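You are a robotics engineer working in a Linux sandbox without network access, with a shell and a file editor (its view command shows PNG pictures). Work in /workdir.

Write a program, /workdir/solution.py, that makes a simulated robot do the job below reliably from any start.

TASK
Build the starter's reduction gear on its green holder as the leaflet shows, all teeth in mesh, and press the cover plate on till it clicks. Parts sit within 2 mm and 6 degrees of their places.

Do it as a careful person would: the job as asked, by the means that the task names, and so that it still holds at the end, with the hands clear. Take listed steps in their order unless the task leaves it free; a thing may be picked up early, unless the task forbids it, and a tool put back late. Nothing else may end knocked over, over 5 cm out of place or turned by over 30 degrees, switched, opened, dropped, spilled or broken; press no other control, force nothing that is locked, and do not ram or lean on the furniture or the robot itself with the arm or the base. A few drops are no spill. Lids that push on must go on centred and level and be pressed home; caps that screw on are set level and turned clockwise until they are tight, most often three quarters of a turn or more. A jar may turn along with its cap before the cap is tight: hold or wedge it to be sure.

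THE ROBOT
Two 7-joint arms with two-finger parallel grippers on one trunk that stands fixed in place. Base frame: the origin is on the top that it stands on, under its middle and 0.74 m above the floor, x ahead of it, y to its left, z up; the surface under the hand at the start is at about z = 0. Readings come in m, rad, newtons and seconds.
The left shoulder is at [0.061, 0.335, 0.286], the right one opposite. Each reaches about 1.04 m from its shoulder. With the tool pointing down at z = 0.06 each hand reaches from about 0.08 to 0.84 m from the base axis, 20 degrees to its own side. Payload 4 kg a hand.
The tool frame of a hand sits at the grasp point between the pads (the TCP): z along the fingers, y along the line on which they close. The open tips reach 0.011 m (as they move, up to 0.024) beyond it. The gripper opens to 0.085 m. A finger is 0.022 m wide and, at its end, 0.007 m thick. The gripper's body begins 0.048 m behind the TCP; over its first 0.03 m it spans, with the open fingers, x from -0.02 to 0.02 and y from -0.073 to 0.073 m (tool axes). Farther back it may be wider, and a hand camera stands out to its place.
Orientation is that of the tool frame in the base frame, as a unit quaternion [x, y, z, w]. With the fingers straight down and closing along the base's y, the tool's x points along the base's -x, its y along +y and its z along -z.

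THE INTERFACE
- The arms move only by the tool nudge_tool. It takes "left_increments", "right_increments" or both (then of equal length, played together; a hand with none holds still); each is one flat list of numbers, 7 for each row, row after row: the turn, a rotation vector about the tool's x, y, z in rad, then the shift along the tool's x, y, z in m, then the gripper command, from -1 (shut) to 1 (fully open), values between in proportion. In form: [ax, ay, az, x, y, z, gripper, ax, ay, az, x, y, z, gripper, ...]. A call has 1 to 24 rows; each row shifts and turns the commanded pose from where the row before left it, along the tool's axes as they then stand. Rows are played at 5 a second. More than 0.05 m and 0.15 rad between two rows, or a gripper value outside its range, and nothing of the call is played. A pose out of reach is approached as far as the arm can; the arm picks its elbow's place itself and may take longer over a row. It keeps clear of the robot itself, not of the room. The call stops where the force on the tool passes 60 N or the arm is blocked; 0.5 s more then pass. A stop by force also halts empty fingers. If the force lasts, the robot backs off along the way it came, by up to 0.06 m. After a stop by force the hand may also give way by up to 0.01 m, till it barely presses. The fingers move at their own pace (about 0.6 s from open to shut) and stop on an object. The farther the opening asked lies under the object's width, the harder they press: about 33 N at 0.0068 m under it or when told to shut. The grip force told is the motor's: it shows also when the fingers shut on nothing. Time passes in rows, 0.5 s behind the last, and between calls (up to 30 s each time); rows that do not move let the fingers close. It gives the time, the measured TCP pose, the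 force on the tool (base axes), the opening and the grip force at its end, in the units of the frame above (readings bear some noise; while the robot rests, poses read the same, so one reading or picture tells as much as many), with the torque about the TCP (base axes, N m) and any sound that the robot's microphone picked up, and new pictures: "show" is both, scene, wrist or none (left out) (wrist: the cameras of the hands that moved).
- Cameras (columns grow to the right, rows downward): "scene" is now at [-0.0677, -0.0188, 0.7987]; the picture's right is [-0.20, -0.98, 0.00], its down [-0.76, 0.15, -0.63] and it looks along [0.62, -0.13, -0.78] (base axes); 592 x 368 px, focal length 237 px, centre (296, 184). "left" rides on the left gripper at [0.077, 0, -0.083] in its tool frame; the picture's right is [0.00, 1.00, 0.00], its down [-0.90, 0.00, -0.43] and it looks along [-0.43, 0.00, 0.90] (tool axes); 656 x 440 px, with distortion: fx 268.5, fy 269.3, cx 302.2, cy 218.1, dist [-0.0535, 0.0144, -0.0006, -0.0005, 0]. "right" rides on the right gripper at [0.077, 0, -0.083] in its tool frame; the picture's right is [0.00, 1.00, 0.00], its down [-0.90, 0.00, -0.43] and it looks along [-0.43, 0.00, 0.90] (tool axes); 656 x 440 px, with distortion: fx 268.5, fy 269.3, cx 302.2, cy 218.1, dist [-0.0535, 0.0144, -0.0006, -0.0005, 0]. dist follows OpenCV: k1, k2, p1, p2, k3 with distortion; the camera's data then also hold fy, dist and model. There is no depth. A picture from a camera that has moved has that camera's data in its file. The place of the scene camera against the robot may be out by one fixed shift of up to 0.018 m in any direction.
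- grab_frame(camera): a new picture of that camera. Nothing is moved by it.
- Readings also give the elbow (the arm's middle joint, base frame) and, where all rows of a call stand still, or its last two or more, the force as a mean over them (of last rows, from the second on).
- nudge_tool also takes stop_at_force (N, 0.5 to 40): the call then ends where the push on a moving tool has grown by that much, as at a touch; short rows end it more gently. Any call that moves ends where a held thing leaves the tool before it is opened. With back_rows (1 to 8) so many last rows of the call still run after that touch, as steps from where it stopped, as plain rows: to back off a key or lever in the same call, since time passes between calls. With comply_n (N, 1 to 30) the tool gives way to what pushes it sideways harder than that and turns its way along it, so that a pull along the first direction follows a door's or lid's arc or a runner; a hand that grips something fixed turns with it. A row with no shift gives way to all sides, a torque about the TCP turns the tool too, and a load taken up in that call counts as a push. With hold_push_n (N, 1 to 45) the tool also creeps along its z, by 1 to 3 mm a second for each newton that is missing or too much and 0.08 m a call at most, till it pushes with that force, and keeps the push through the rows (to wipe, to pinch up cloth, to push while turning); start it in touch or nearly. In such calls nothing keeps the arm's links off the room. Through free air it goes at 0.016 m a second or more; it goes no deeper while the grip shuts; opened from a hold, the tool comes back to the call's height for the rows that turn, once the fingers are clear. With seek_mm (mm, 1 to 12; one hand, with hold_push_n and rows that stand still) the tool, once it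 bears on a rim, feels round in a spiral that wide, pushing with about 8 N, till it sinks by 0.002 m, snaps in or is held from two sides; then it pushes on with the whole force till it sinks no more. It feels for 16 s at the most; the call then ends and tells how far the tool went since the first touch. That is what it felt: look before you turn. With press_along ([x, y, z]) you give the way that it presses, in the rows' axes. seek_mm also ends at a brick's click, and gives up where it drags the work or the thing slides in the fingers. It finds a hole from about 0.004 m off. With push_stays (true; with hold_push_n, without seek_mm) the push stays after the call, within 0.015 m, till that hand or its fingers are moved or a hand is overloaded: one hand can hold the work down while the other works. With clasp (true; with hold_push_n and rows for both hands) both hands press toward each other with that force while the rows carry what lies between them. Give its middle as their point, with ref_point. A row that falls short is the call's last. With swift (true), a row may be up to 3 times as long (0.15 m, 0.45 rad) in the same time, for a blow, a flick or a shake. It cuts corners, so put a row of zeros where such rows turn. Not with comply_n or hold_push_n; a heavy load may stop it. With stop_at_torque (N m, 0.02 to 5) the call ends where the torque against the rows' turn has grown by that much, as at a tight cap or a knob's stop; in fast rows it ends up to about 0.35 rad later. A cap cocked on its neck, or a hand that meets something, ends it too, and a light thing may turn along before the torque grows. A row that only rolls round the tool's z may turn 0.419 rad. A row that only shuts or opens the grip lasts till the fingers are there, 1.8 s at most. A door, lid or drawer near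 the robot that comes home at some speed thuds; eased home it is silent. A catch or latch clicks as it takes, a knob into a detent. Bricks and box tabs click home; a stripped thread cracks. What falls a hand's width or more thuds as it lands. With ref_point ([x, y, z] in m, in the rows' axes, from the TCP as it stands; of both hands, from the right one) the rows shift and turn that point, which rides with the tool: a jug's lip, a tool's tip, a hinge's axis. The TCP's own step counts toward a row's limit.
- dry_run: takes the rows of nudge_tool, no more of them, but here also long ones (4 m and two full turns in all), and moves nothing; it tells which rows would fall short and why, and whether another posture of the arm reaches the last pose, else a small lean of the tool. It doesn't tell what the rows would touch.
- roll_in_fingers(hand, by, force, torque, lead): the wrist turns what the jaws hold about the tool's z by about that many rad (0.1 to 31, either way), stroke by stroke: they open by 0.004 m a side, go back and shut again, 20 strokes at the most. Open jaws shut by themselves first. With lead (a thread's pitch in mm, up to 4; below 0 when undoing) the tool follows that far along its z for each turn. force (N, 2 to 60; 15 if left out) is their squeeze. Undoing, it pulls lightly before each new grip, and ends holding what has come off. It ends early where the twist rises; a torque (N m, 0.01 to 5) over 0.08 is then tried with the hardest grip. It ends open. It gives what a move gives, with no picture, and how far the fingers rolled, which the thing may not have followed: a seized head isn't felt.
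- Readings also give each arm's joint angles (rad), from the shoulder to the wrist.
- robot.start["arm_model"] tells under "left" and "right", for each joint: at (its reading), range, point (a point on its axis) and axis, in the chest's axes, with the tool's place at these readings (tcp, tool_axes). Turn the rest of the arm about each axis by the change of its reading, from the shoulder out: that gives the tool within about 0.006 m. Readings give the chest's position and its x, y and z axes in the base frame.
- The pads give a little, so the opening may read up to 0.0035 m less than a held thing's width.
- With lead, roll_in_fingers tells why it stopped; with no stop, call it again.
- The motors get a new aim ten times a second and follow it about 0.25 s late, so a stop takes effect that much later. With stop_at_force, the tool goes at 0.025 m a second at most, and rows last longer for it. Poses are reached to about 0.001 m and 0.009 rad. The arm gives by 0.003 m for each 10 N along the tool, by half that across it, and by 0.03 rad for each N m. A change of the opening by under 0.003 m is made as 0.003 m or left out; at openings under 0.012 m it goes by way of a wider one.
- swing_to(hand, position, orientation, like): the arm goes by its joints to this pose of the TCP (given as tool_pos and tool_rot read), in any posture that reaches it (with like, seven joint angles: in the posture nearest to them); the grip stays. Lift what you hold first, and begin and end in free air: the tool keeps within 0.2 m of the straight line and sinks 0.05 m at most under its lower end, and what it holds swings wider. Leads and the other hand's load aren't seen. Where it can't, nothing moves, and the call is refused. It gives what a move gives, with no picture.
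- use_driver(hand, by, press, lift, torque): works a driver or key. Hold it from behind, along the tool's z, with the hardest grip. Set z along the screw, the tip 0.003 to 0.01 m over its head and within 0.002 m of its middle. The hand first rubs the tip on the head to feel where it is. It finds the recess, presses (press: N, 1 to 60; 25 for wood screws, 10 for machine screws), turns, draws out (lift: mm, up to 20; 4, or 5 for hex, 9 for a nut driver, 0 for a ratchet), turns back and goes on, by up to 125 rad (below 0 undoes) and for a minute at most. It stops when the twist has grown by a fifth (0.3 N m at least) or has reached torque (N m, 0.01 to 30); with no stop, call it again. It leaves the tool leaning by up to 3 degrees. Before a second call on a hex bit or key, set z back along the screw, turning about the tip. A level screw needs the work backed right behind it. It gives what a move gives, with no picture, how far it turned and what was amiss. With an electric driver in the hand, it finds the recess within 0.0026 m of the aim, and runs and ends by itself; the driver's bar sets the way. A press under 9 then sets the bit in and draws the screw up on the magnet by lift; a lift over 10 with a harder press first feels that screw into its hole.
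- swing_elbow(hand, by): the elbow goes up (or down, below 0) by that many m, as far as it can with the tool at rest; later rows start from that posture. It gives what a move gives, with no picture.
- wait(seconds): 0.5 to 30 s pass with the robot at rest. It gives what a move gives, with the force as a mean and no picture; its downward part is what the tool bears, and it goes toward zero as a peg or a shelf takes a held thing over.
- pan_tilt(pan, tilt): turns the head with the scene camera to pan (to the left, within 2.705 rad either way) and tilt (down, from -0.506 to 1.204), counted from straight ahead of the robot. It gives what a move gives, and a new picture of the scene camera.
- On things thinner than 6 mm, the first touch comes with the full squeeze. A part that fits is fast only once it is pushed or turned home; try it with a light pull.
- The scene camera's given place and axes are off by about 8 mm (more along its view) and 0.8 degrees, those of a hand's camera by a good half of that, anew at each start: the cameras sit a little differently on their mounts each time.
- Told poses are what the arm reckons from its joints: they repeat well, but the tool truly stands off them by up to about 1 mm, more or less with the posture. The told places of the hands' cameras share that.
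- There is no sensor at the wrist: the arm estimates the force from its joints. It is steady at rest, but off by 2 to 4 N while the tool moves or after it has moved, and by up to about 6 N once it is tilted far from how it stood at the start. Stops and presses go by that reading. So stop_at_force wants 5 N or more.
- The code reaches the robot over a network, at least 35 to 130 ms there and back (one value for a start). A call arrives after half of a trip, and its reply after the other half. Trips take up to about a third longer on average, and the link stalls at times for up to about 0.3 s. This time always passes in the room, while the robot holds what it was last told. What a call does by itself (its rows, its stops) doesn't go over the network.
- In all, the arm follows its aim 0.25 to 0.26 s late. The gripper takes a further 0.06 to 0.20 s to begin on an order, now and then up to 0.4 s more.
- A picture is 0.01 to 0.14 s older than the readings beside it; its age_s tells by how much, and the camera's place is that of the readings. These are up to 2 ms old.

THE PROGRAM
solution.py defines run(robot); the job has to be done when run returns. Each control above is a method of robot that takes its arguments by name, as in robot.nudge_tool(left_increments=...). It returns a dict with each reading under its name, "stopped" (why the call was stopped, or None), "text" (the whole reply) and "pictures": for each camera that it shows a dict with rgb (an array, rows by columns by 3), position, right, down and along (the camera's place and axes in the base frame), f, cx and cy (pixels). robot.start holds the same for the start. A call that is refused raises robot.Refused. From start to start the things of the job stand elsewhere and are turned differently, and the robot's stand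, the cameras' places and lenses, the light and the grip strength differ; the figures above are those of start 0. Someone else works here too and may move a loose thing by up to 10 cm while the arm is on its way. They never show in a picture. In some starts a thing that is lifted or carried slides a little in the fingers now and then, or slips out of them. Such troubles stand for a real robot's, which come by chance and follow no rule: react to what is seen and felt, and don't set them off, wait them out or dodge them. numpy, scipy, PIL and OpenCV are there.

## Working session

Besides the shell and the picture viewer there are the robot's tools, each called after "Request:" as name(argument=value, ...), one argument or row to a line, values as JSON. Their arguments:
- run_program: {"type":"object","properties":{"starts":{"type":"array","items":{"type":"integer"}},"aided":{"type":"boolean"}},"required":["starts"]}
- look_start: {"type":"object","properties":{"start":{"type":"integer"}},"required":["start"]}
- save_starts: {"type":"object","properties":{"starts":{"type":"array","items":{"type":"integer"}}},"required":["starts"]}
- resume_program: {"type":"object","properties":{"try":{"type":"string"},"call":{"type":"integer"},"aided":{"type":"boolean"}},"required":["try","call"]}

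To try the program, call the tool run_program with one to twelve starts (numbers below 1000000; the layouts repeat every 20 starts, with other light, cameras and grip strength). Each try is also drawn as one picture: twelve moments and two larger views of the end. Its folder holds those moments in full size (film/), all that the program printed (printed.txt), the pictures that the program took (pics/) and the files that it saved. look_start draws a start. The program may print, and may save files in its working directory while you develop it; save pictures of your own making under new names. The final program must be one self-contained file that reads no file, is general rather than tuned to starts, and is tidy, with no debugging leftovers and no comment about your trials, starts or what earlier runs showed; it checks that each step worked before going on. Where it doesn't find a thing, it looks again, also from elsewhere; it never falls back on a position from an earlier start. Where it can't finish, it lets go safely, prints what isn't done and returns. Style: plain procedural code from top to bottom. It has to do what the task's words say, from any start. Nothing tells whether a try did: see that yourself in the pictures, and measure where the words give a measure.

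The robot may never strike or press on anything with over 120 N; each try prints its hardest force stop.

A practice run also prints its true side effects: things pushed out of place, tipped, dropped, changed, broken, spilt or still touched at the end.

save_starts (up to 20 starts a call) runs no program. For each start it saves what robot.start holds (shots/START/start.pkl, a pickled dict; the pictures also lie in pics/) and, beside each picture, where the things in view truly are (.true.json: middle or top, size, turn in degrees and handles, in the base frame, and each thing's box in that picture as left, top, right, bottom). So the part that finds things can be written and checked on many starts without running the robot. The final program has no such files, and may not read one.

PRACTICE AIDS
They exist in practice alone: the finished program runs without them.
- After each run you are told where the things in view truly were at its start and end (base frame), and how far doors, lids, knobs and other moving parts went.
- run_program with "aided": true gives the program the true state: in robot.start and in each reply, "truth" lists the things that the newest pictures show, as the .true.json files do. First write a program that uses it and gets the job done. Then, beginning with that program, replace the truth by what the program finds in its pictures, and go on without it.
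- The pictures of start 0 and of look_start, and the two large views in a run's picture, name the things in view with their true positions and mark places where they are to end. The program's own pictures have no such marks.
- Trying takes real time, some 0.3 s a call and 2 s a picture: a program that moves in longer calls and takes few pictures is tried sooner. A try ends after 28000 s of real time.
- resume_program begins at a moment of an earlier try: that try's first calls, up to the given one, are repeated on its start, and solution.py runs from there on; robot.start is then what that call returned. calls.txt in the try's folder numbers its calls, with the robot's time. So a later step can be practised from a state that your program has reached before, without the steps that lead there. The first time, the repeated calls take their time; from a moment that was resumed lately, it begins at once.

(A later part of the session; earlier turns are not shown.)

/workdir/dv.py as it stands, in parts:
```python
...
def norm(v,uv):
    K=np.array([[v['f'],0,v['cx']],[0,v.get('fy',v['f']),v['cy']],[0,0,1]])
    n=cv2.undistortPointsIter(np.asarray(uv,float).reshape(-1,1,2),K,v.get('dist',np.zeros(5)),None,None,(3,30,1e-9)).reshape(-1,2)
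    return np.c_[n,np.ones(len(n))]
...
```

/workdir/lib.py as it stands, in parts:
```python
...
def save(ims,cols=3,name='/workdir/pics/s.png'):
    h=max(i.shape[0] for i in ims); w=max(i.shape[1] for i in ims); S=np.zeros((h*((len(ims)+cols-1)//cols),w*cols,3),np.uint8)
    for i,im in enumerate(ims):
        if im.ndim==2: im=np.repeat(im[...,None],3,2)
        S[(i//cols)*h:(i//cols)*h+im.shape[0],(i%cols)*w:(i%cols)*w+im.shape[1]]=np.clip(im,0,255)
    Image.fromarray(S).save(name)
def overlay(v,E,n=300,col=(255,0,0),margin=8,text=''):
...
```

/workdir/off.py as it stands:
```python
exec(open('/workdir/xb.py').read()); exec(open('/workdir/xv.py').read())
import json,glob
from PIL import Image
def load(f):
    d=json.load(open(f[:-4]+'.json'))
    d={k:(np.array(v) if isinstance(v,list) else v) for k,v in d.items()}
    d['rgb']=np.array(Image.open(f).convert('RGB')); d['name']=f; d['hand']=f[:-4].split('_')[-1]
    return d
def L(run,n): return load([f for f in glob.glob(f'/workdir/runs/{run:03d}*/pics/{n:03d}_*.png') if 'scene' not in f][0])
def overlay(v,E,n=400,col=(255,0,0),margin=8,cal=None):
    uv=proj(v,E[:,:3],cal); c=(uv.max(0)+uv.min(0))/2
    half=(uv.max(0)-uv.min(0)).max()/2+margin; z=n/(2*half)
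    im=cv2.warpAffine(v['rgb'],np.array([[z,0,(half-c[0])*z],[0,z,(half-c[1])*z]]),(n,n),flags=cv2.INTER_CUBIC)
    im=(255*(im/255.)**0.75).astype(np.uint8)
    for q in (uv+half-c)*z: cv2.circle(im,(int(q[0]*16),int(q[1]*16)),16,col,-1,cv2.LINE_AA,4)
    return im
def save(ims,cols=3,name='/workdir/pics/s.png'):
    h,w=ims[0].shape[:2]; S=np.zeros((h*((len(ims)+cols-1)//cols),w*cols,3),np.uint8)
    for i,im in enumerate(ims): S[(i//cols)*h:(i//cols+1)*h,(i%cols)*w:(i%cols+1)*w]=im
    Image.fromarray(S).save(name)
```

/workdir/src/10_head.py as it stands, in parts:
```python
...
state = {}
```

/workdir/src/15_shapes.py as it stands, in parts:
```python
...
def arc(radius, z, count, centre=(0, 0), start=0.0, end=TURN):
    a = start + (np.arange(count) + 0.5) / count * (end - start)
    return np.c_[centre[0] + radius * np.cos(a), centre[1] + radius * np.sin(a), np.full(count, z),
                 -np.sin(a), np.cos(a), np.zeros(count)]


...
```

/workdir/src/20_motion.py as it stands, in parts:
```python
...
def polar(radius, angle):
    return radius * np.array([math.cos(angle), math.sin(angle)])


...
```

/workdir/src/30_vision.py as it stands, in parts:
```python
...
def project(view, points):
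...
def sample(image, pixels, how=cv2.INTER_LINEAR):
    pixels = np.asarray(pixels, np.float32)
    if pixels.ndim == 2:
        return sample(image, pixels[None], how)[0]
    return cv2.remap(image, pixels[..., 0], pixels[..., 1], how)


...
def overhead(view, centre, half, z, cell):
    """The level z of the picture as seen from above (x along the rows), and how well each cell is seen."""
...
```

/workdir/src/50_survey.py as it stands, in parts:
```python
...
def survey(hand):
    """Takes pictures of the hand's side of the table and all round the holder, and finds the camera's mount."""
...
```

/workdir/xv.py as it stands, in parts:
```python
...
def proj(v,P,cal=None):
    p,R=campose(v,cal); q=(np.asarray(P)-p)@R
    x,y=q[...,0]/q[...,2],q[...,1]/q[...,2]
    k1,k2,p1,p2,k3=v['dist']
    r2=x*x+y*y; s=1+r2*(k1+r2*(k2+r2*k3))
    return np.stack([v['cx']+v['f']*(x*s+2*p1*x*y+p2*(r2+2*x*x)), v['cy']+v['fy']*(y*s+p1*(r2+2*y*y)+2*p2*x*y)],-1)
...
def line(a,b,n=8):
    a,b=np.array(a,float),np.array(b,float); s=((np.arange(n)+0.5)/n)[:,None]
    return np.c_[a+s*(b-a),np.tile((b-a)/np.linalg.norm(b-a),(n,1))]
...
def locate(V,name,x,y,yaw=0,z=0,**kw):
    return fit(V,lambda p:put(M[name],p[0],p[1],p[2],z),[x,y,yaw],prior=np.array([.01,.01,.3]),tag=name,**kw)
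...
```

Request:
run_program(
  starts=[18,8,9,14,15,17,12,2],
  aided=true,
)

```text
start 18: the program ran to its end; ended at 82 s after 41 calls; force stops 1, the hardest at 60 N; side effects: none; picture: runs/021_start18/film.png
truly, at the start (base frame, m): gear case middle [0.404, 0.206, 0.022], turned 167.0 degrees; planet carrier middle [0.339, 0.434, 0.04], turned 177.0 degrees; ring gear middle [0.613, 0.242, 0.007], turned 40.0 degrees; sun gear middle [0.498, 0.1, 0.08], turned -127.0 degrees; gear damper middle [0.248, 0.208, 0.007], turned -83.0 degrees; planet gear middle [0.292, -0.078, 0.006], turned -142.0 degrees; gear damper middle [0.215, 0.151, 0.007], turned -74.0 degrees; planet gear middle [0.227, -0.104, 0.006], turned 180.0 degrees; planet gear middle [0.406, -0.003, 0.006], turned -55.0 degrees; cover plate middle [-0.025, 0.182, 0.007], turned -122.0 degrees; gear leaflet middle [0.487, -0.119, 0.133], turned -134.0 degrees; wooden shaft block middle [0.522, 0.132, 0.032], turned -127.0 degrees; blue regulator middle [0.617, 0.402, 0.01], turned -147.0 degrees; terminal cap middle [0.535, 0.455, 0.008], turned -135.0 degrees; end cover middle [0.705, 0.334, 0.024], turned -145.0 degrees; terminal bush middle [0.592, 0.455, 0.012], turned -135.0 degrees
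truly, at the end (base frame, m): gear case middle [0.404, 0.206, 0.022], turned 167.0 degrees; planet carrier middle [0.339, 0.434, 0.04], turned 177.0 degrees; ring gear middle [0.613, 0.242, 0.007], turned 40.0 degrees; sun gear middle [0.498, 0.1, 0.08], turned -127.0 degrees; planet bush middle [0.035, 0.091, 0.006], turned -134.0 degrees; planet gear middle [0.292, -0.078, 0.006], turned -142.0 degrees; planet bush middle [0.197, -0.171, 0.006], turned 9.0 degrees; planet gear middle [0.227, -0.104, 0.006], turned 180.0 degrees; gear damper middle [0.122, -0.181, 0.007], turned 14.0 degrees; planet gear middle [0.406, -0.003, 0.006], turned -55.0 degrees; cover plate middle [-0.025, 0.182, 0.007], turned -122.0 degrees; terminal cap middle [0.535, 0.455, 0.008], turned -135.0 degrees; terminal nut middle [0.567, 0.501, 0.005], turned -135.0 degrees
True [294.69  90.36   0.    -0.79]
MISS right [  55.42 -647.31  331.49   -2.64    0.      0.  ] [395.28 395.11   7.51   2.13  -0.06  -0.01] stopped in row 8 (right hand): the force on the tool passed its limit at 60 N (the readings are from after the stop); the commanded pose is now the measured one [-0.176, 0.222, -0.52, 1.538, 0.168, 1.382, 2.272]
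left True [  -1.41  -33.86 -106.34    2.62   -5.33   -2.4 ] [294.58  73.09  -1.1   -0.79] 10
MISS right [340.48 100.93 265.     0.23   0.     0.  ] [-2.18  7.87 25.4  -0.    0.02  0.07] None [0.564, 0.602, -0.745, 1.237, 0.34, 1.398, 2.11]
right True [  -1.41  -31.16 -100.91   -6.92    7.53    1.27] [294.91  72.9   -0.68  -0.78] 10

start 8: the program ran to its end; ended at 91 s after 44 calls; force stops 0; side effects: none; picture: runs/021_start8/film.png
truly, at the start (base frame, m): gear case middle [0.242, 0.154, 0.022], turned -129.0 degrees; planet carrier middle [0.422, 0.016, 0.018], turned -169.0 degrees; ring gear middle [0.177, 0.32, 0.007], turned -126.0 degrees; sun gear middle [0.427, 0.241, 0.08], turned -81.0 degrees; gear damper middle [0.464, -0.296, 0.007], turned 173.0 degrees; planet bush middle [0.399, -0.102, 0.006], turned 150.0 degrees; planet gear middle [0.172, -0.163, 0.006], turned -97.0 degrees; gear damper middle [0.407, 0.087, 0.007], turned 109.0 degrees; planet bush middle [0.243, -0.095, 0.006], turned 74.0 degrees; planet gear middle [0.208, -0.211, 0.006], turned -163.0 degrees; gear damper middle [0.328, -0.353, 0.007], turned -144.0 degrees; planet bush middle [0.382, -0.239, 0.006], turned 155.0 degrees; planet gear middle [0.322, -0.1, 0.006], turned 152.0 degrees; cover plate middle [0.133, -0.069, 0.007], turned -11.0 degrees; gear leaflet middle [0.581, 0.01, 0.133], turned -90.0 degrees; wooden shaft block middle [0.42, 0.28, 0.032], turned -81.0 degrees
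truly, at the end (base frame, m): gear case middle [0.242, 0.154, 0.022], turned -129.0 degrees; planet carrier middle [0.422, 0.016, 0.018], turned -169.0 degrees; ring gear middle [0.177, 0.32, 0.007], turned -126.0 degrees; sun gear middle [0.427, 0.241, 0.08], turned -81.0 degrees; gear damper middle [0.464, -0.296, 0.007], turned 173.0 degrees; planet gear middle [0.172, -0.163, 0.006], turned -97.0 degrees; planet gear middle [0.208, -0.211, 0.006], turned -163.0 degrees; gear damper middle [0.328, -0.353, 0.007], turned -144.0 degrees; planet bush middle [0.382, -0.239, 0.006], turned 155.0 degrees; planet gear middle [0.322, -0.1, 0.006], turned 152.0 degrees; cover plate middle [0.133, -0.069, 0.007], turned -11.0 degrees; housing nut middle [0.195, 0.615, 0.006], turned -90.0 degrees; housing nut middle [0.199, 0.57, 0.006], turned -90.0 degrees; terminal nut middle [0.197, 0.505, 0.005], turned -90.0 degrees; bearing sleeve middle [0.227, 0.675, 0.005], turned -90.0 degrees; housing nut middle [0.242, 0.62, 0.006], turned -90.0 degrees
True [284.42  15.08   0.     0.  ]
left True [   1.1   -31.5  -117.72   -1.27    0.85   -4.71] [306.76   9.91  -0.26  -0.  ] 9
right True [  -4.75  -33.8  -114.47   -2.15    7.51    2.85] [306.96   9.93  -0.75   0.  ] 10

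start 9: the program ran to its end; ended at 93 s after 44 calls; force stops 0; side effects: none; picture: runs/021_start9/film.png
truly, at the start (base frame, m): gear case middle [0.135, 0.025, 0.022], turned 172.0 degrees; planet carrier middle [0.368, 0.278, 0.043], turned -132.0 degrees; ring gear middle [0.172, 0.255, 0.007], turned -99.0 degrees; sun gear middle [0.337, 0.169, 0.08], turned -97.0 degrees; gear damper middle [0.471, 0.12, 0.007], turned 107.0 degrees; planet bush middle [0.422, 0.125, 0.006], turned -70.0 degrees; planet gear middle [0.264, -0.202, 0.006], turned 70.0 degrees; gear damper middle [0.492, 0.067, 0.007], turned -41.0 degrees; planet bush middle [0.162, -0.339, 0.006], turned 131.0 degrees; planet gear middle [0.414, 0.083, 0.006], turned 58.0 degrees; gear damper middle [0.372, 0.063, 0.007], turned 9.0 degrees; planet bush middle [0.261, -0.158, 0.006], turned -29.0 degrees; planet gear middle [0.228, -0.254, 0.006], turned -142.0 degrees; cover plate middle [0.401, -0.218, 0.007], turned 21.0 degrees; wooden shaft block middle [0.341, 0.209, 0.032], turned -97.0 degrees; gear leaflet middle [0.626, -0.036, 0.133], turned -89.0 degrees
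truly, at the end (base frame, m): gear case middle [0.135, 0.025, 0.022], turned 172.0 degrees; planet carrier middle [0.368, 0.278, 0.043], turned -132.0 degrees; ring gear middle [0.172, 0.255, 0.007], turned -99.0 degrees; sun gear middle [0.337, 0.169, 0.08], turned -97.0 degrees; planet gear middle [0.264, -0.202, 0.006], turned 70.0 degrees; planet bush middle [0.162, -0.339, 0.006], turned 131.0 degrees; planet gear middle [0.414, 0.083, 0.006], turned 58.0 degrees; planet gear middle [0.228, -0.254, 0.006], turned -142.0 degrees; cover plate middle [0.401, -0.218, 0.007], turned 21.0 degrees; housing nut middle [0.245, 0.565, 0.006], turned -90.0 degrees; housing nut middle [0.249, 0.52, 0.006], turned -90.0 degrees; bearing sleeve middle [0.277, 0.625, 0.005], turned -90.0 degrees; housing nut middle [0.292, 0.57, 0.006], turned -90.0 degrees; terminal nut middle [0.247, 0.455, 0.005], turned -90.0 degrees; housing nut middle [0.297, 0.525, 0.006], turned -90.0 degrees; terminal bush middle [0.297, 0.44, 0.012], turned -90.0 degrees
True [335.68 -42.82   0.     0.01]
left True [   0.49  -33.23 -106.61   -6.62    3.26    9.72] [356.91 -39.94  -0.82   0.  ] 10
right True [   2.34  -36.46 -104.57    2.08    7.33    8.56] [356.28 -39.28  -0.99   0.  ] 10

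start 14: the program ran to its end; ended at 95 s after 44 calls; force stops 0; side effects: none; picture: runs/021_start14/film.png
truly, at the start (base frame, m): gear case middle [0.365, 0.177, 0.022], turned -81.0 degrees; planet carrier middle [0.299, 0.065, 0.04], turned -138.0 degrees; ring gear middle [0.387, 0.34, 0.007], turned -145.0 degrees; sun gear middle [0.486, 0.157, 0.08], turned -87.0 degrees; gear damper middle [0.498, -0.069, 0.007], turned 88.0 degrees; planet gear middle [0.226, -0.048, 0.006], turned 102.0 degrees; gear damper middle [0.265, -0.162, 0.007], turned 173.0 degrees; planet bush middle [0.241, -0.299, 0.006], turned -120.0 degrees; planet gear middle [0.447, -0.18, 0.006], turned 138.0 degrees; gear damper middle [0.239, -0.011, 0.007], turned -112.0 degrees; planet gear middle [0.226, -0.187, 0.006], turned -144.0 degrees; cover plate middle [0.436, -0.285, 0.007], turned 163.0 degrees; gear leaflet middle [0.631, 0.01, 0.133], turned -90.0 degrees; wooden shaft block middle [0.483, 0.196, 0.032], turned -87.0 degrees; end cover middle [0.462, 0.485, 0.024], turned -100.0 degrees
truly, at the end (base frame, m): gear case middle [0.365, 0.177, 0.022], turned -81.0 degrees; planet carrier middle [0.299, 0.065, 0.04], turned -138.0 degrees; ring gear middle [0.387, 0.34, 0.007], turned -145.0 degrees; sun gear middle [0.486, 0.157, 0.08], turned -87.0 degrees; planet gear middle [0.226, -0.048, 0.006], turned 102.0 degrees; gear damper middle [0.265, -0.162, 0.007], turned 173.0 degrees; planet bush middle [0.241, -0.299, 0.006], turned -120.0 degrees; planet gear middle [0.447, -0.18, 0.006], turned 138.0 degrees; planet bush middle [0.162, -0.277, 0.006], turned -10.0 degrees; planet gear middle [0.226, -0.187, 0.006], turned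 -144.0 degrees; cover plate middle [0.436, -0.285, 0.007], turned 163.0 degrees; housing nut middle [0.245, 0.615, 0.006], turned -90.0 degrees; housing nut middle [0.249, 0.57, 0.006], turned -90.0 degrees; terminal nut middle [0.247, 0.505, 0.005], turned -90.0 degrees; bearing sleeve middle [0.277, 0.675, 0.005], turned -90.0 degrees; housing nut middle [0.292, 0.62, 0.006], turned -90.0 degrees
True [341.75  10.97   0.    -0.  ]
left True [  -0.98  -34.58 -113.08   -6.05   -0.98    2.95] [356.91   9.72  -0.83  -0.  ] 9
right True [  -0.31  -30.79 -114.     -1.63    3.56  -11.69] [356.56  10.26  -0.84   0.  ] 10

start 15: the program ran to its end; ended at 95 s after 44 calls; force stops 0; side effects: none; picture: runs/021_start15/film.png
truly, at the start (base frame, m): gear case middle [0.22, 0.168, 0.022], turned 146.0 degrees; planet carrier middle [0.457, 0.267, 0.041], turned -132.0 degrees; ring gear middle [0.284, 0.354, 0.007], turned -15.0 degrees; sun gear middle [0.416, 0.2, 0.08], turned -91.0 degrees; gear damper middle [0.356, 0.177, 0.007], turned -133.0 degrees; planet gear middle [0.218, -0.152, 0.006], turned -10.0 degrees; gear damper middle [0.401, -0.056, 0.007], turned -163.0 degrees; planet bush middle [0.421, -0.115, 0.006], turned 102.0 degrees; planet gear middle [0.52, -0.234, 0.006], turned 109.0 degrees; gear damper middle [0.317, -0.145, 0.007], turned 17.0 degrees; planet bush middle [0.462, 0.044, 0.006], turned -117.0 degrees; planet gear middle [0.335, -0.21, 0.006], turned 113.0 degrees; cover plate middle [0.418, -0.194, 0.007], turned -98.0 degrees; wooden shaft block middle [0.416, 0.239, 0.032], turned -91.0 degrees; gear leaflet middle [0.622, 0.076, 0.133], turned -90.0 degrees
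truly, at the end (base frame, m): gear case middle [0.22, 0.168, 0.022], turned 146.0 degrees; planet carrier middle [0.457, 0.267, 0.041], turned -132.0 degrees; ring gear middle [0.284, 0.354, 0.007], turned -15.0 degrees; sun gear middle [0.416, 0.2, 0.08], turned -91.0 degrees; planet gear middle [0.218, -0.152, 0.006], turned -10.0 degrees; planet bush middle [0.421, -0.115, 0.006], turned 102.0 degrees; planet gear middle [0.52, -0.234, 0.006], turned 109.0 degrees; gear damper middle [0.317, -0.145, 0.007], turned 17.0 degrees; planet gear middle [0.335, -0.21, 0.006], turned 113.0 degrees; cover plate middle [0.418, -0.194, 0.007], turned -98.0 degrees; housing nut middle [0.249, 0.62, 0.006], turned -90.0 degrees; housing nut middle [0.245, 0.665, 0.006], turned -90.0 degrees; terminal nut middle [0.247, 0.555, 0.005], turned -90.0 degrees; terminal cap middle [0.257, 0.5, 0.008], turned -90.0 degrees; terminal bush middle [0.297, 0.54, 0.012], turned -90.0 degrees; housing nut middle [0.297, 0.625, 0.006], turned -90.0 degrees
True [338.51  68.09   0.     0.  ]
left True [   5.17  -33.45 -113.56   -0.52   10.49    1.88] [357.2   59.96  -0.7    0.  ] 10
right True [   4.5   -37.24 -102.11    2.98   -3.94   -3.52] [357.03  59.74  -1.21   0.  ] 10

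start 17: the program ran to its end; ended at 97 s after 44 calls; force stops 0; side effects: none; picture: runs/021_start17/film.png
truly, at the start (base frame, m): gear case middle [0.296, 0.196, 0.022], turned -54.0 degrees; planet carrier middle [0.292, 0.113, 0.018], turned -122.0 degrees; ring gear middle [0.191, 0.044, 0.007], turned -8.0 degrees; sun gear middle [0.425, 0.262, 0.08], turned -100.0 degrees; planet bush middle [0.301, -0.337, 0.006], turned -143.0 degrees; planet gear middle [0.445, -0.184, 0.006], turned 22.0 degrees; gear damper middle [0.426, -0.234, 0.007], turned 41.0 degrees; planet bush middle [0.348, -0.097, 0.006], turned 18.0 degrees; planet gear middle [0.356, -0.162, 0.006], turned -149.0 degrees; gear damper middle [0.296, -0.165, 0.007], turned -137.0 degrees; planet bush middle [0.249, -0.069, 0.006], turned -19.0 degrees; planet gear middle [0.216, -0.282, 0.006], turned 75.0 degrees; cover plate middle [0.155, -0.195, 0.007], turned -20.0 degrees; wooden shaft block middle [0.432, 0.301, 0.032], turned -100.0 degrees; gear leaflet middle [0.631, 0.01, 0.133], turned -90.0 degrees; end cover middle [0.462, 0.485, 0.024], turned -100.0 degrees
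truly, at the end (base frame, m): gear case middle [0.296, 0.196, 0.022], turned -54.0 degrees; planet carrier middle [0.292, 0.113, 0.018], turned -122.0 degrees; ring gear middle [0.191, 0.044, 0.007], turned -8.0 degrees; sun gear middle [0.425, 0.262, 0.08], turned -100.0 degrees; planet bush middle [0.301, -0.337, 0.006], turned -143.0 degrees; planet gear middle [0.445, -0.184, 0.006], turned 22.0 degrees; gear damper middle [0.426, -0.234, 0.007], turned 41.0 degrees; planet gear middle [0.356, -0.162, 0.006], turned -149.0 degrees; gear damper middle [0.296, -0.165, 0.007], turned -137.0 degrees; planet gear middle [0.216, -0.282, 0.006], turned 75.0 degrees; cover plate middle [0.155, -0.195, 0.007], turned -20.0 degrees; terminal nut middle [0.247, 0.505, 0.005], turned -90.0 degrees; bearing sleeve middle [0.277, 0.675, 0.005], turned -90.0 degrees; housing nut middle [0.292, 0.62, 0.006], turned -90.0 degrees; housing nut middle [0.297, 0.575, 0.006], turned -90.0 degrees; terminal cap middle [0.257, 0.45, 0.008], turned -90.0 degrees
True [366.54  13.01   0.     0.  ]
left True [   7.93  -31.62 -111.44   -4.12    7.6    -1.42] [356.63  11.5   -1.33   0.  ] 11
right True [   3.73  -29.4  -114.63    2.37   -0.43   -7.32] [356.52  10.39  -1.01   0.  ] 10

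start 12: the program ran to its end; ended at 96 s after 44 calls; force stops 0; side effects: none; picture: runs/021_start12/film.png
truly, at the start (base frame, m): gear case middle [0.11, -0.013, 0.022], turned -178.0 degrees; planet carrier middle [0.058, 0.128, 0.04], turned 115.0 degrees; ring gear middle [0.215, 0.251, 0.007], turned -40.0 degrees; sun gear middle [0.383, 0.193, 0.08], turned -91.0 degrees; planet bush middle [0.378, -0.046, 0.006], turned -119.0 degrees; planet gear middle [0.33, 0.07, 0.006], turned -26.0 degrees; gear damper middle [0.33, -0.287, 0.007], turned 136.0 degrees; planet bush middle [0.161, -0.141, 0.006], turned -15.0 degrees; planet gear middle [0.161, -0.213, 0.006], turned 0.0 degrees; gear damper middle [0.231, -0.283, 0.007], turned 48.0 degrees; planet bush middle [0.292, -0.341, 0.006], turned 128.0 degrees; planet gear middle [0.17, -0.347, 0.006], turned 44.0 degrees; cover plate middle [0.309, -0.187, 0.007], turned -53.0 degrees; gear leaflet middle [0.531, 0.029, 0.133], turned -89.0 degrees; wooden shaft block middle [0.384, 0.232, 0.032], turned -91.0 degrees
truly, at the end (base frame, m): gear case middle [0.11, -0.013, 0.022], turned -178.0 degrees; planet carrier middle [0.058, 0.128, 0.04], turned 115.0 degrees; ring gear middle [0.215, 0.251, 0.007], turned -40.0 degrees; sun gear middle [0.383, 0.193, 0.08], turned -91.0 degrees; planet gear middle [0.33, 0.07, 0.006], turned -26.0 degrees; gear damper middle [0.33, -0.287, 0.007], turned 136.0 degrees; planet gear middle [0.161, -0.213, 0.006], turned 0.0 degrees; gear damper middle [0.231, -0.283, 0.007], turned 48.0 degrees; planet bush middle [0.292, -0.341, 0.006], turned 128.0 degrees; planet gear middle [0.17, -0.347, 0.006], turned 44.0 degrees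; cover plate middle [0.309, -0.187, 0.007], turned -53.0 degrees; housing nut middle [0.145, 0.565, 0.006], turned -90.0 degrees; bearing sleeve middle [0.177, 0.625, 0.005], turned -90.0 degrees; housing nut middle [0.149, 0.52, 0.006], turned -90.0 degrees; housing nut middle [0.192, 0.57, 0.006], turned -90.0 degrees; housing nut middle [0.197, 0.525, 0.006], turned -90.0 degrees
True [260.32 -45.3    0.    -0.  ]
left True [   0.03  -39.9  -101.84   -6.53    4.33  -11.27] [257.77 -40.06  -0.25   0.  ] 10
right True [  -3.7   -33.12 -101.75   -4.81    8.61    6.75] [256.46 -40.13  -0.72   0.  ] 10

start 2: the program ran to its end; ended at 97 s after 44 calls; force stops 0; side effects: none; picture: runs/021_start2/film.png
truly, at the start (base frame, m): gear case middle [0.2, 0.2, 0.022], turned 123.0 degrees; planet carrier middle [0.432, 0.046, 0.04], turned -109.0 degrees; ring gear middle [0.305, 0.353, 0.007], turned -180.0 degrees; sun gear middle [0.418, 0.166, 0.08], turned -55.0 degrees; planet bush middle [0.204, -0.233, 0.006], turned -29.0 degrees; planet gear middle [0.054, -0.067, 0.006], turned 136.0 degrees; planet bush middle [0.21, 0.013, 0.006], turned 5.0 degrees; planet gear middle [0.094, -0.184, 0.006], turned 122.0 degrees; gear damper middle [0.275, 0.103, 0.007], turned -57.0 degrees; planet gear middle [0.309, -0.2, 0.006], turned 85.0 degrees; cover plate middle [0.41, -0.168, 0.007], turned -71.0 degrees; wooden shaft block middle [0.395, 0.198, 0.032], turned -55.0 degrees; gear leaflet middle [0.581, 0.001, 0.133], turned -89.0 degrees; end cover middle [0.412, 0.485, 0.024], turned -100.0 degrees
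truly, at the end (base frame, m): gear case middle [0.2, 0.2, 0.022], turned 123.0 degrees; planet carrier middle [0.432, 0.046, 0.04], turned -109.0 degrees; ring gear middle [0.305, 0.353, 0.007], turned -180.0 degrees; sun gear middle [0.418, 0.166, 0.08], turned -55.0 degrees; planet bush middle [0.204, -0.233, 0.006], turned -29.0 degrees; planet gear middle [0.054, -0.067, 0.006], turned 136.0 degrees; planet gear middle [0.094, -0.184, 0.006], turned 122.0 degrees; planet bush middle [0.184, -0.194, 0.006], turned -36.0 degrees; planet gear middle [0.309, -0.2, 0.006], turned 85.0 degrees; cover plate middle [0.41, -0.168, 0.007], turned -71.0 degrees; housing nut middle [0.195, 0.615, 0.006], turned -90.0 degrees; housing nut middle [0.199, 0.57, 0.006], turned -90.0 degrees; bearing sleeve middle [0.227, 0.675, 0.005], turned -90.0 degrees; terminal nut middle [0.197, 0.505, 0.005], turned -90.0 degrees; housing nut middle [0.242, 0.62, 0.006], turned -90.0 degrees; housing nut middle [0.247, 0.575, 0.006], turned -90.0 degrees
True [290.01  17.3    0.     0.  ]
left True [   0.1   -34.11 -101.77    7.61    8.79    4.92] [307.06   9.61  -0.74  -0.  ] 9
right True [  -2.96  -37.42 -108.55   -4.41    3.99   -9.64] [306.94  10.52  -1.26   0.  ] 10
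```

```bash
cd /workdir && cat >> lib.py <<'E'

def load_survey(s,run=None):
    f=sorted(glob.glob(f'/workdir/runs/{run or "*"}_start{s}/survey.pkl'))[-1]
    d=pickle.load(open(f,'rb')); state.update(d)
    for v in d['views']: v['tones']=cv2.GaussianBlur(16*np.sqrt(v['rgb'].astype(np.float32)+8),(0,0),0.6)
    state['holder']=np.mean(list(d['holder seen by'].values()),axis=0)
    th={}
    for v in d['views']:
        t=v.get('truth') or []
        if isinstance(t,dict): t=[x for l in t.values() for x in (l['things'] if isinstance(l,dict) else l)]
        for x in t: th[(x['name'],tuple(np.round(np.array(x['centre'])[:2]*100)))]=x
    return d['views'],list(th.values())
def mosaic(V,c=(280,0),half=480,z=0,cell=1.5):
    ims,ws=[],[]
    for v in V:
        im,w,P=overhead(v,c,half,z,cell); ims.append(im); ws.append(w)
    ims=np.array(ims); ws=np.array(ws)**6
    m=(ims*ws[...,None]).sum(0)/(ws.sum(0)[...,None]+1e-12)
    return np.clip(m**2/256-8,0,255)[::-1,::-1].astype(np.uint8).copy()
E
python - <<'E'
from lib import *
V,T=load_survey(9); print(type(V[0]['truth']),str(V[0]['truth'])[:300],len(V),len(T))
a=mosaic(V); V,T=load_survey(18); b=mosaic(V)
save([a,b],2)
E
```

```text
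<class 'list'> [{'name': 'gear case', 'centre': [0.135, 0.025, 0.022], 'size': [0.098, 0.116, 0.044], 'yaw': 172.0, 'tilt': 0, 'foot_top_z': [0.0, 0.044]}, {'name': 'planet carrier', 'centre': [0.368, 0.278, 0.043], 'size': [0.052, 0.052, 0.08], 'yaw': -132.0, 'tilt': 2, 'foot_top_z': [0.002, 0.083]}, {'name': 'ri 20 26
```

View /workdir/pics/s.png

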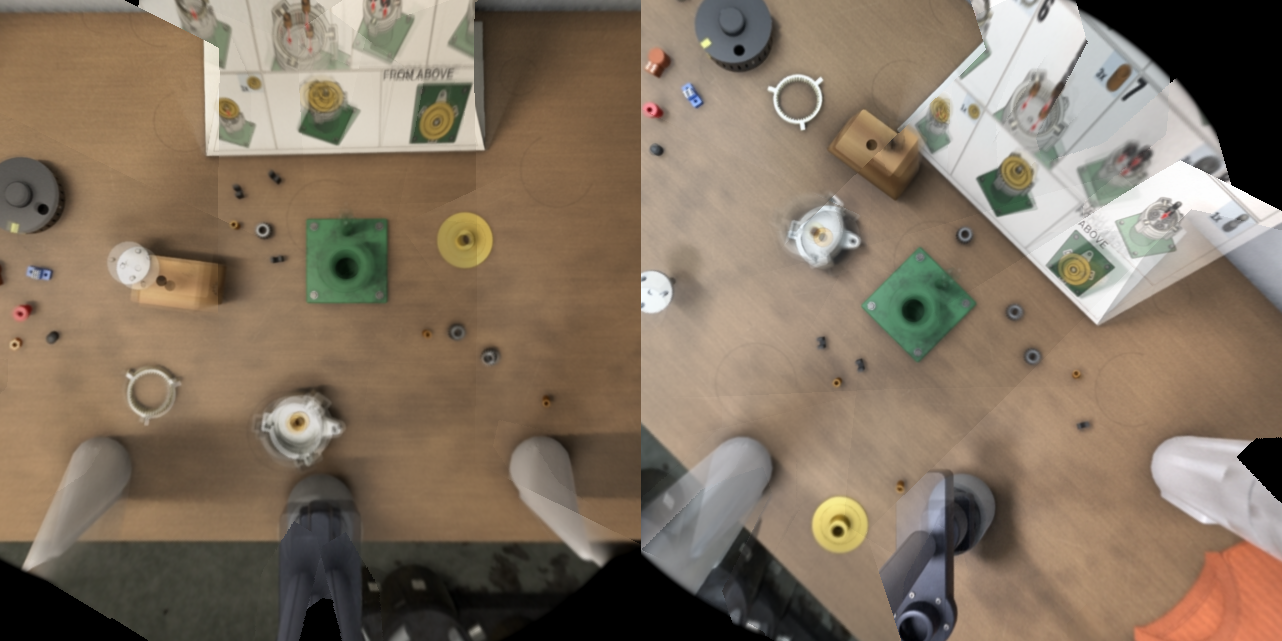

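```bash
cd /workdir && cat > t1.py <<'E'
from lib import *
import collections
def tints(v):
    t=np.log(v['tones']); 
    f=np.stack([t[...,0]-t[...,2], t[...,1]-(t[...,0]+t[...,2])/2, t[...,1]],-1)*2
    return f
R=collections.defaultdict(list)
rad={'planet bush':(4.4,12),'gear damper':(2.5,12),'planet gear':(8,12),'cover plate':(30,3),'ring gear':(32,14),'planet carrier':(12,66),'sun gear':(3,101),'wooden shaft block':(15,63),'housing nut':(4,10),'terminal nut':(4,10),'terminal cap':(3,16),'terminal bush':(6,20)}
for s in (0,18,8,9,14,15,17,12,2):
    V,T=load_survey(s)
    for v in V:
        f=tints(v)
        im,w,P=overhead(dict(v,tones=f),v['eye'][:2],200,0,6)
        x=im[w>0]; x=x[x[:,0]>0.1]
        tab=np.median(x,0); R['table'].append(tab)
        for t in T:
            if t['name'] in rad and not t['tilt']:
                r,z=rad[t['name']]; c=np.array(t['centre'])*1000
                if t['name']=='ring gear': c[:2]-=polar(5.5,math.radians(t['yaw']-90))
                d=v['eye']-c
                if np.hypot(*d[:2])>0.5*d[2]: continue
                p=project(v,arc(r,z,24,c[:2])[:,:3])
                if sample(v['clear'],p,0).min()==0: continue
                R[t['name']].append(np.median(sample(f,p),0)-tab)
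    print(s,np.median(R['table'][-20:-12],0),np.median(R['table'][-8:],0))
for k,x in R.items(): print(k,len(x),*np.percentile(x,[2,15,50,85,98],axis=0).T)
E
python t1.py
```

```text
0 [ 0.38  0.04 10.46] [ 0.4   0.04 10.25]
18 [ 0.27  0.02 10.35] [ 0.38  0.   10.51]
8 [ 0.43  0.01 10.42] [ 0.49  0.02 10.37]
9 [ 0.45  0.03 10.22] [ 0.47  0.03 10.31]
14 [ 0.46  0.04 10.41] [ 0.42  0.04 10.46]
15 [ 0.58  0.02 10.47] [ 0.41  0.04 10.41]
17 [ 0.37  0.01 10.38] [ 0.29  0.03 10.46]
12 [ 0.43  0.03 10.23] [ 0.39  0.04 10.4 ]
2 [ 0.43  0.05 10.45] [ 0.46  0.04 10.49]
table 179 [0.25 0.35 0.43 0.49 0.58] [0.   0.01 0.03 0.04 0.05] [10.18 10.25 10.4  10.52 10.63]
ring gear 17 [-0.41 -0.36 -0.29 -0.23 -0.2 ] [-0.02 -0.02  0.    0.03  0.03] [0.38 0.4  0.5  0.61 0.67]
planet bush 108 [-0.08  0.17  0.27  0.33  0.4 ] [0.02 0.05 0.06 0.07 0.08] [-0.3  -0.17 -0.06  0.17  0.34]
planet gear 80 [-0.46 -0.41 -0.38 -0.34 -0.33] [-0.04 -0.02 -0.02 -0.01 -0.01] [-0.15 -0.07  0.13  0.4   0.62]
gear damper 111 [-0.39 -0.35 -0.29 -0.22 -0.16] [-0.03 -0.02 -0.02 -0.01 -0.  ] [-1.19 -0.93 -0.7  -0.45 -0.27]
planet carrier 16 [-0.48 -0.46 -0.39 -0.35 -0.29] [-0.05 -0.04 -0.03 -0.01 -0.  ] [0.25 0.32 0.58 0.7  0.84]
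wooden shaft block 11 [0.18 0.2  0.22 0.26 0.27] [0.03 0.03 0.04 0.05 0.05] [-0.12 -0.06  0.03  0.08  0.17]
cover plate 21 [-0.28 -0.19  0.33  0.37  0.42] [0.05 0.09 0.22 0.23 0.24] [0.05 0.16 0.27 0.66 0.73]
sun gear 8 [-0.37 -0.36 -0.35 -0.33 -0.33] [-0.01 -0.01 -0.01 -0.   -0.  ] [-0.03 -0.01  0.21  0.22  0.43]
```

```bash
cd /workdir && cat > t2.py <<'E'
from lib import *
ims=[]
for s in (8,17,9,15,14):
    V,T=load_survey(s)
    t=[t for t in T if t['name']=='planet carrier'][0]; c=np.array(t['centre'])*1000
    V=[v for v in V if sample(v['clear'],project(v,c[None]),0)[0]]
    V.sort(key=lambda v:np.linalg.norm(v['eye']-c)+2*np.linalg.norm((v['eye']-c)[:2]))
    for v in (V[0],V[2]):
        ims.append(overlay(v,arc(50,c[2],20,c[:2]),240,None,text=str(s)))
save(ims,5)
E
python t2.py
```

```text
(no output)
```

View /workdir/pics/s.png

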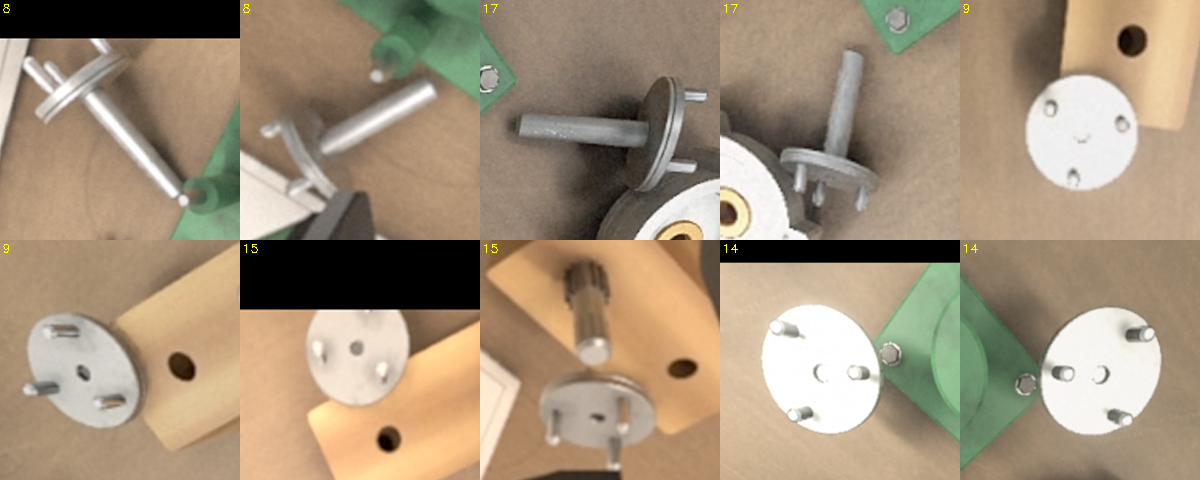

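```bash
cd /workdir && cat > t3.py <<'E'
exec(open('off.py').read())
v=[L(9,n) for n in range(1,4) if glob.glob(f'runs/009*/pics/{n:03d}_*.png')]
print([x['name'] for x in v])
import math
def top(v,c,z,half,n=400,yaw=0):
    s=np.linspace(-half,half,n); X,Y=np.meshgrid(s,-s); P=np.stack([c[0]+X*math.cos(yaw)-Y*math.sin(yaw),c[1]+X*math.sin(yaw)+Y*math.cos(yaw),z+0*X],-1)
    uv=proj(v,P).astype(np.float32); im=cv2.remap(v['rgb'],uv[...,0],uv[...,1],cv2.INTER_CUBIC)
    for k in range(-7,8):
        p=int(n/2+k*0.01/half*n/2); cv2.line(im,(p,n//2-3),(p,n//2+3),(255,0,0)); cv2.line(im,(n-30,p),(n-24,p),(255,0,0))
    return im
ims=[]
for x in v[:2]:
    p=locate([x],'case',0.328-0.0068*math.cos(math.radians(-35)),0.108-0.0068*math.sin(math.radians(-35)),math.radians(-35))
    ims.append(top(x,p,0.022,0.07,420,p[2]))
save(ims,2)
E
python t3.py
```

```text
[]Traceback (most recent call last):
  File "/workdir/t3.py", line 15, in <module>
    save(ims,2)
    ~~~~^^^^^^^
  File "<string>", line 18, in save
IndexError: list index out of range
```

View /workdir/pics/s.png

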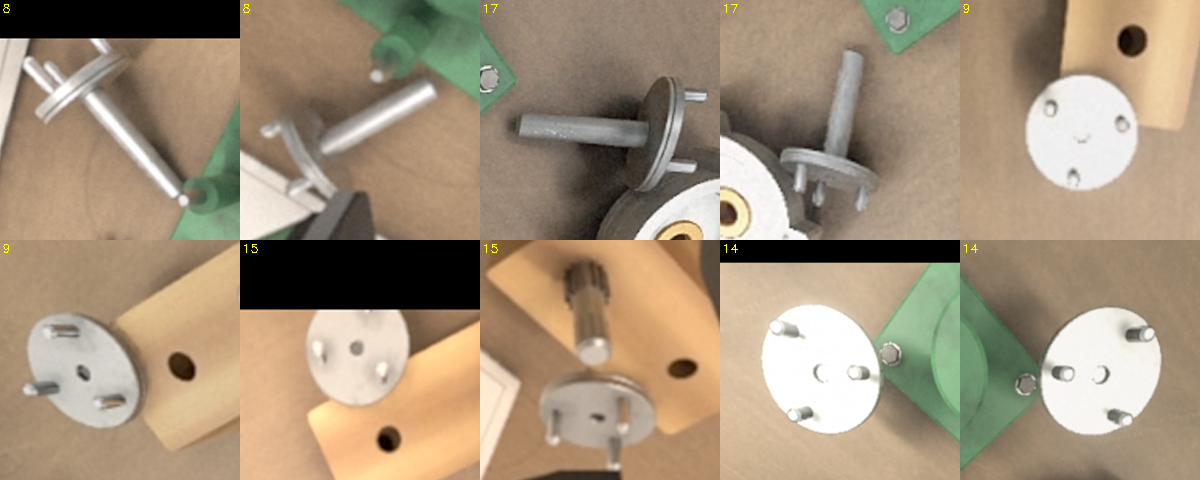

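```bash
cd /workdir && ls runs/009*/pics runs/007*/pics | grep png | tr '\n' ' '; sed -i 's/v=\[L(9,n) for n in range(1,4) if glob.glob(f.runs\/009\*\/pics\/{n:03d}_\*.png.)\]/v=[load(f) for f in sorted(glob.glob("runs\/009*\/pics\/*.png")) if "scene" not in f and "000" not in f[-14:]][:2]/' t3.py; python t3.py
```

```text
000_left.png 000_right.png 000_scene.png 002_right.png 004_right.png 005_right.png 006_right.png 008_right.png 009_right.png 010_right.png 012_right.png 013_right.png 015_right.png 016_right.png 017_right.png 019_right.png 020_right.png 021_right.png 023_right.png 024_right.png 026_right.png 028_left.png 030_left.png 031_left.png 032_left.png 034_left.png 035_left.png 037_left.png 038_left.png 040_left.png 041_left.png 043_left.png 045_left.png 046_left.png 048_left.png 049_left.png 050_left.png 052_left.png 053_left.png 000_left.png 000_right.png 000_scene.png 004_right.png 005_right.png 006_right.png 007_right.png 009_right.png 009_scene.png 010_right.png 010_scene.png 011_right.png 019_right.png 019_scene.png ['runs/009_start0/pics/004_right.png', 'runs/009_start0/pics/005_right.png']
case [ 321.59  113.68 -611.1 ] rms 0.28 med 0.17 good 0.96
case [ 321.62  113.74 -610.94] rms 0.34 med 0.18 good 0.89
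```

View /workdir/pics/s.png

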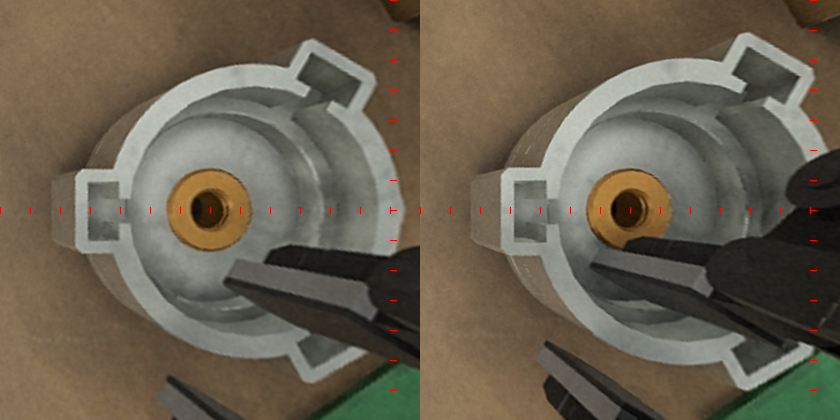

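```bash
cd /workdir && cat > t3.py <<'E'
from lib import *
def top(v,c,z,half,n=300,yaw=0):
    s=np.linspace(-half,half,n); X,Y=np.meshgrid(s,-s); P=np.stack([c[0]+X*math.cos(yaw)-Y*math.sin(yaw),c[1]+X*math.sin(yaw)+Y*math.cos(yaw),z+0*X],-1)
    im=sample(v['rgb'],project(v,P),cv2.INTER_CUBIC)
    for k in range(-7,8):
        p=int(n/2+k*10/half*n/2); cv2.line(im,(p,n//2-3),(p,n//2+3),(255,0,0)); cv2.line(im,(n-30,p),(n-24,p),(255,0,0))
    return im
if __name__=='__main__':
  out=[]
  for s in (0,18,8,9,14,15,17,12,2):
    V,T=load_survey(s)
    t=[t for t in T if t['name']=='gear case'][0]; a=math.radians(t['yaw']+90); c=np.array(t['centre'])[:2]*1000-polar(6.8,a)
    for v in V:
        e=c+polar(56,a)
        if sample(v['clear'],project(v,np.r_[e,22][None]),0)[0]: out.append((v['eye'][2]+2*np.linalg.norm(v['eye'][:2]-e),top(v,e,22,35,300,a)))
  out.sort(key=lambda x:x[0]); save([o[1] for o in out[:3]],3)
E
python t3.py
```

```text
(no output)
```

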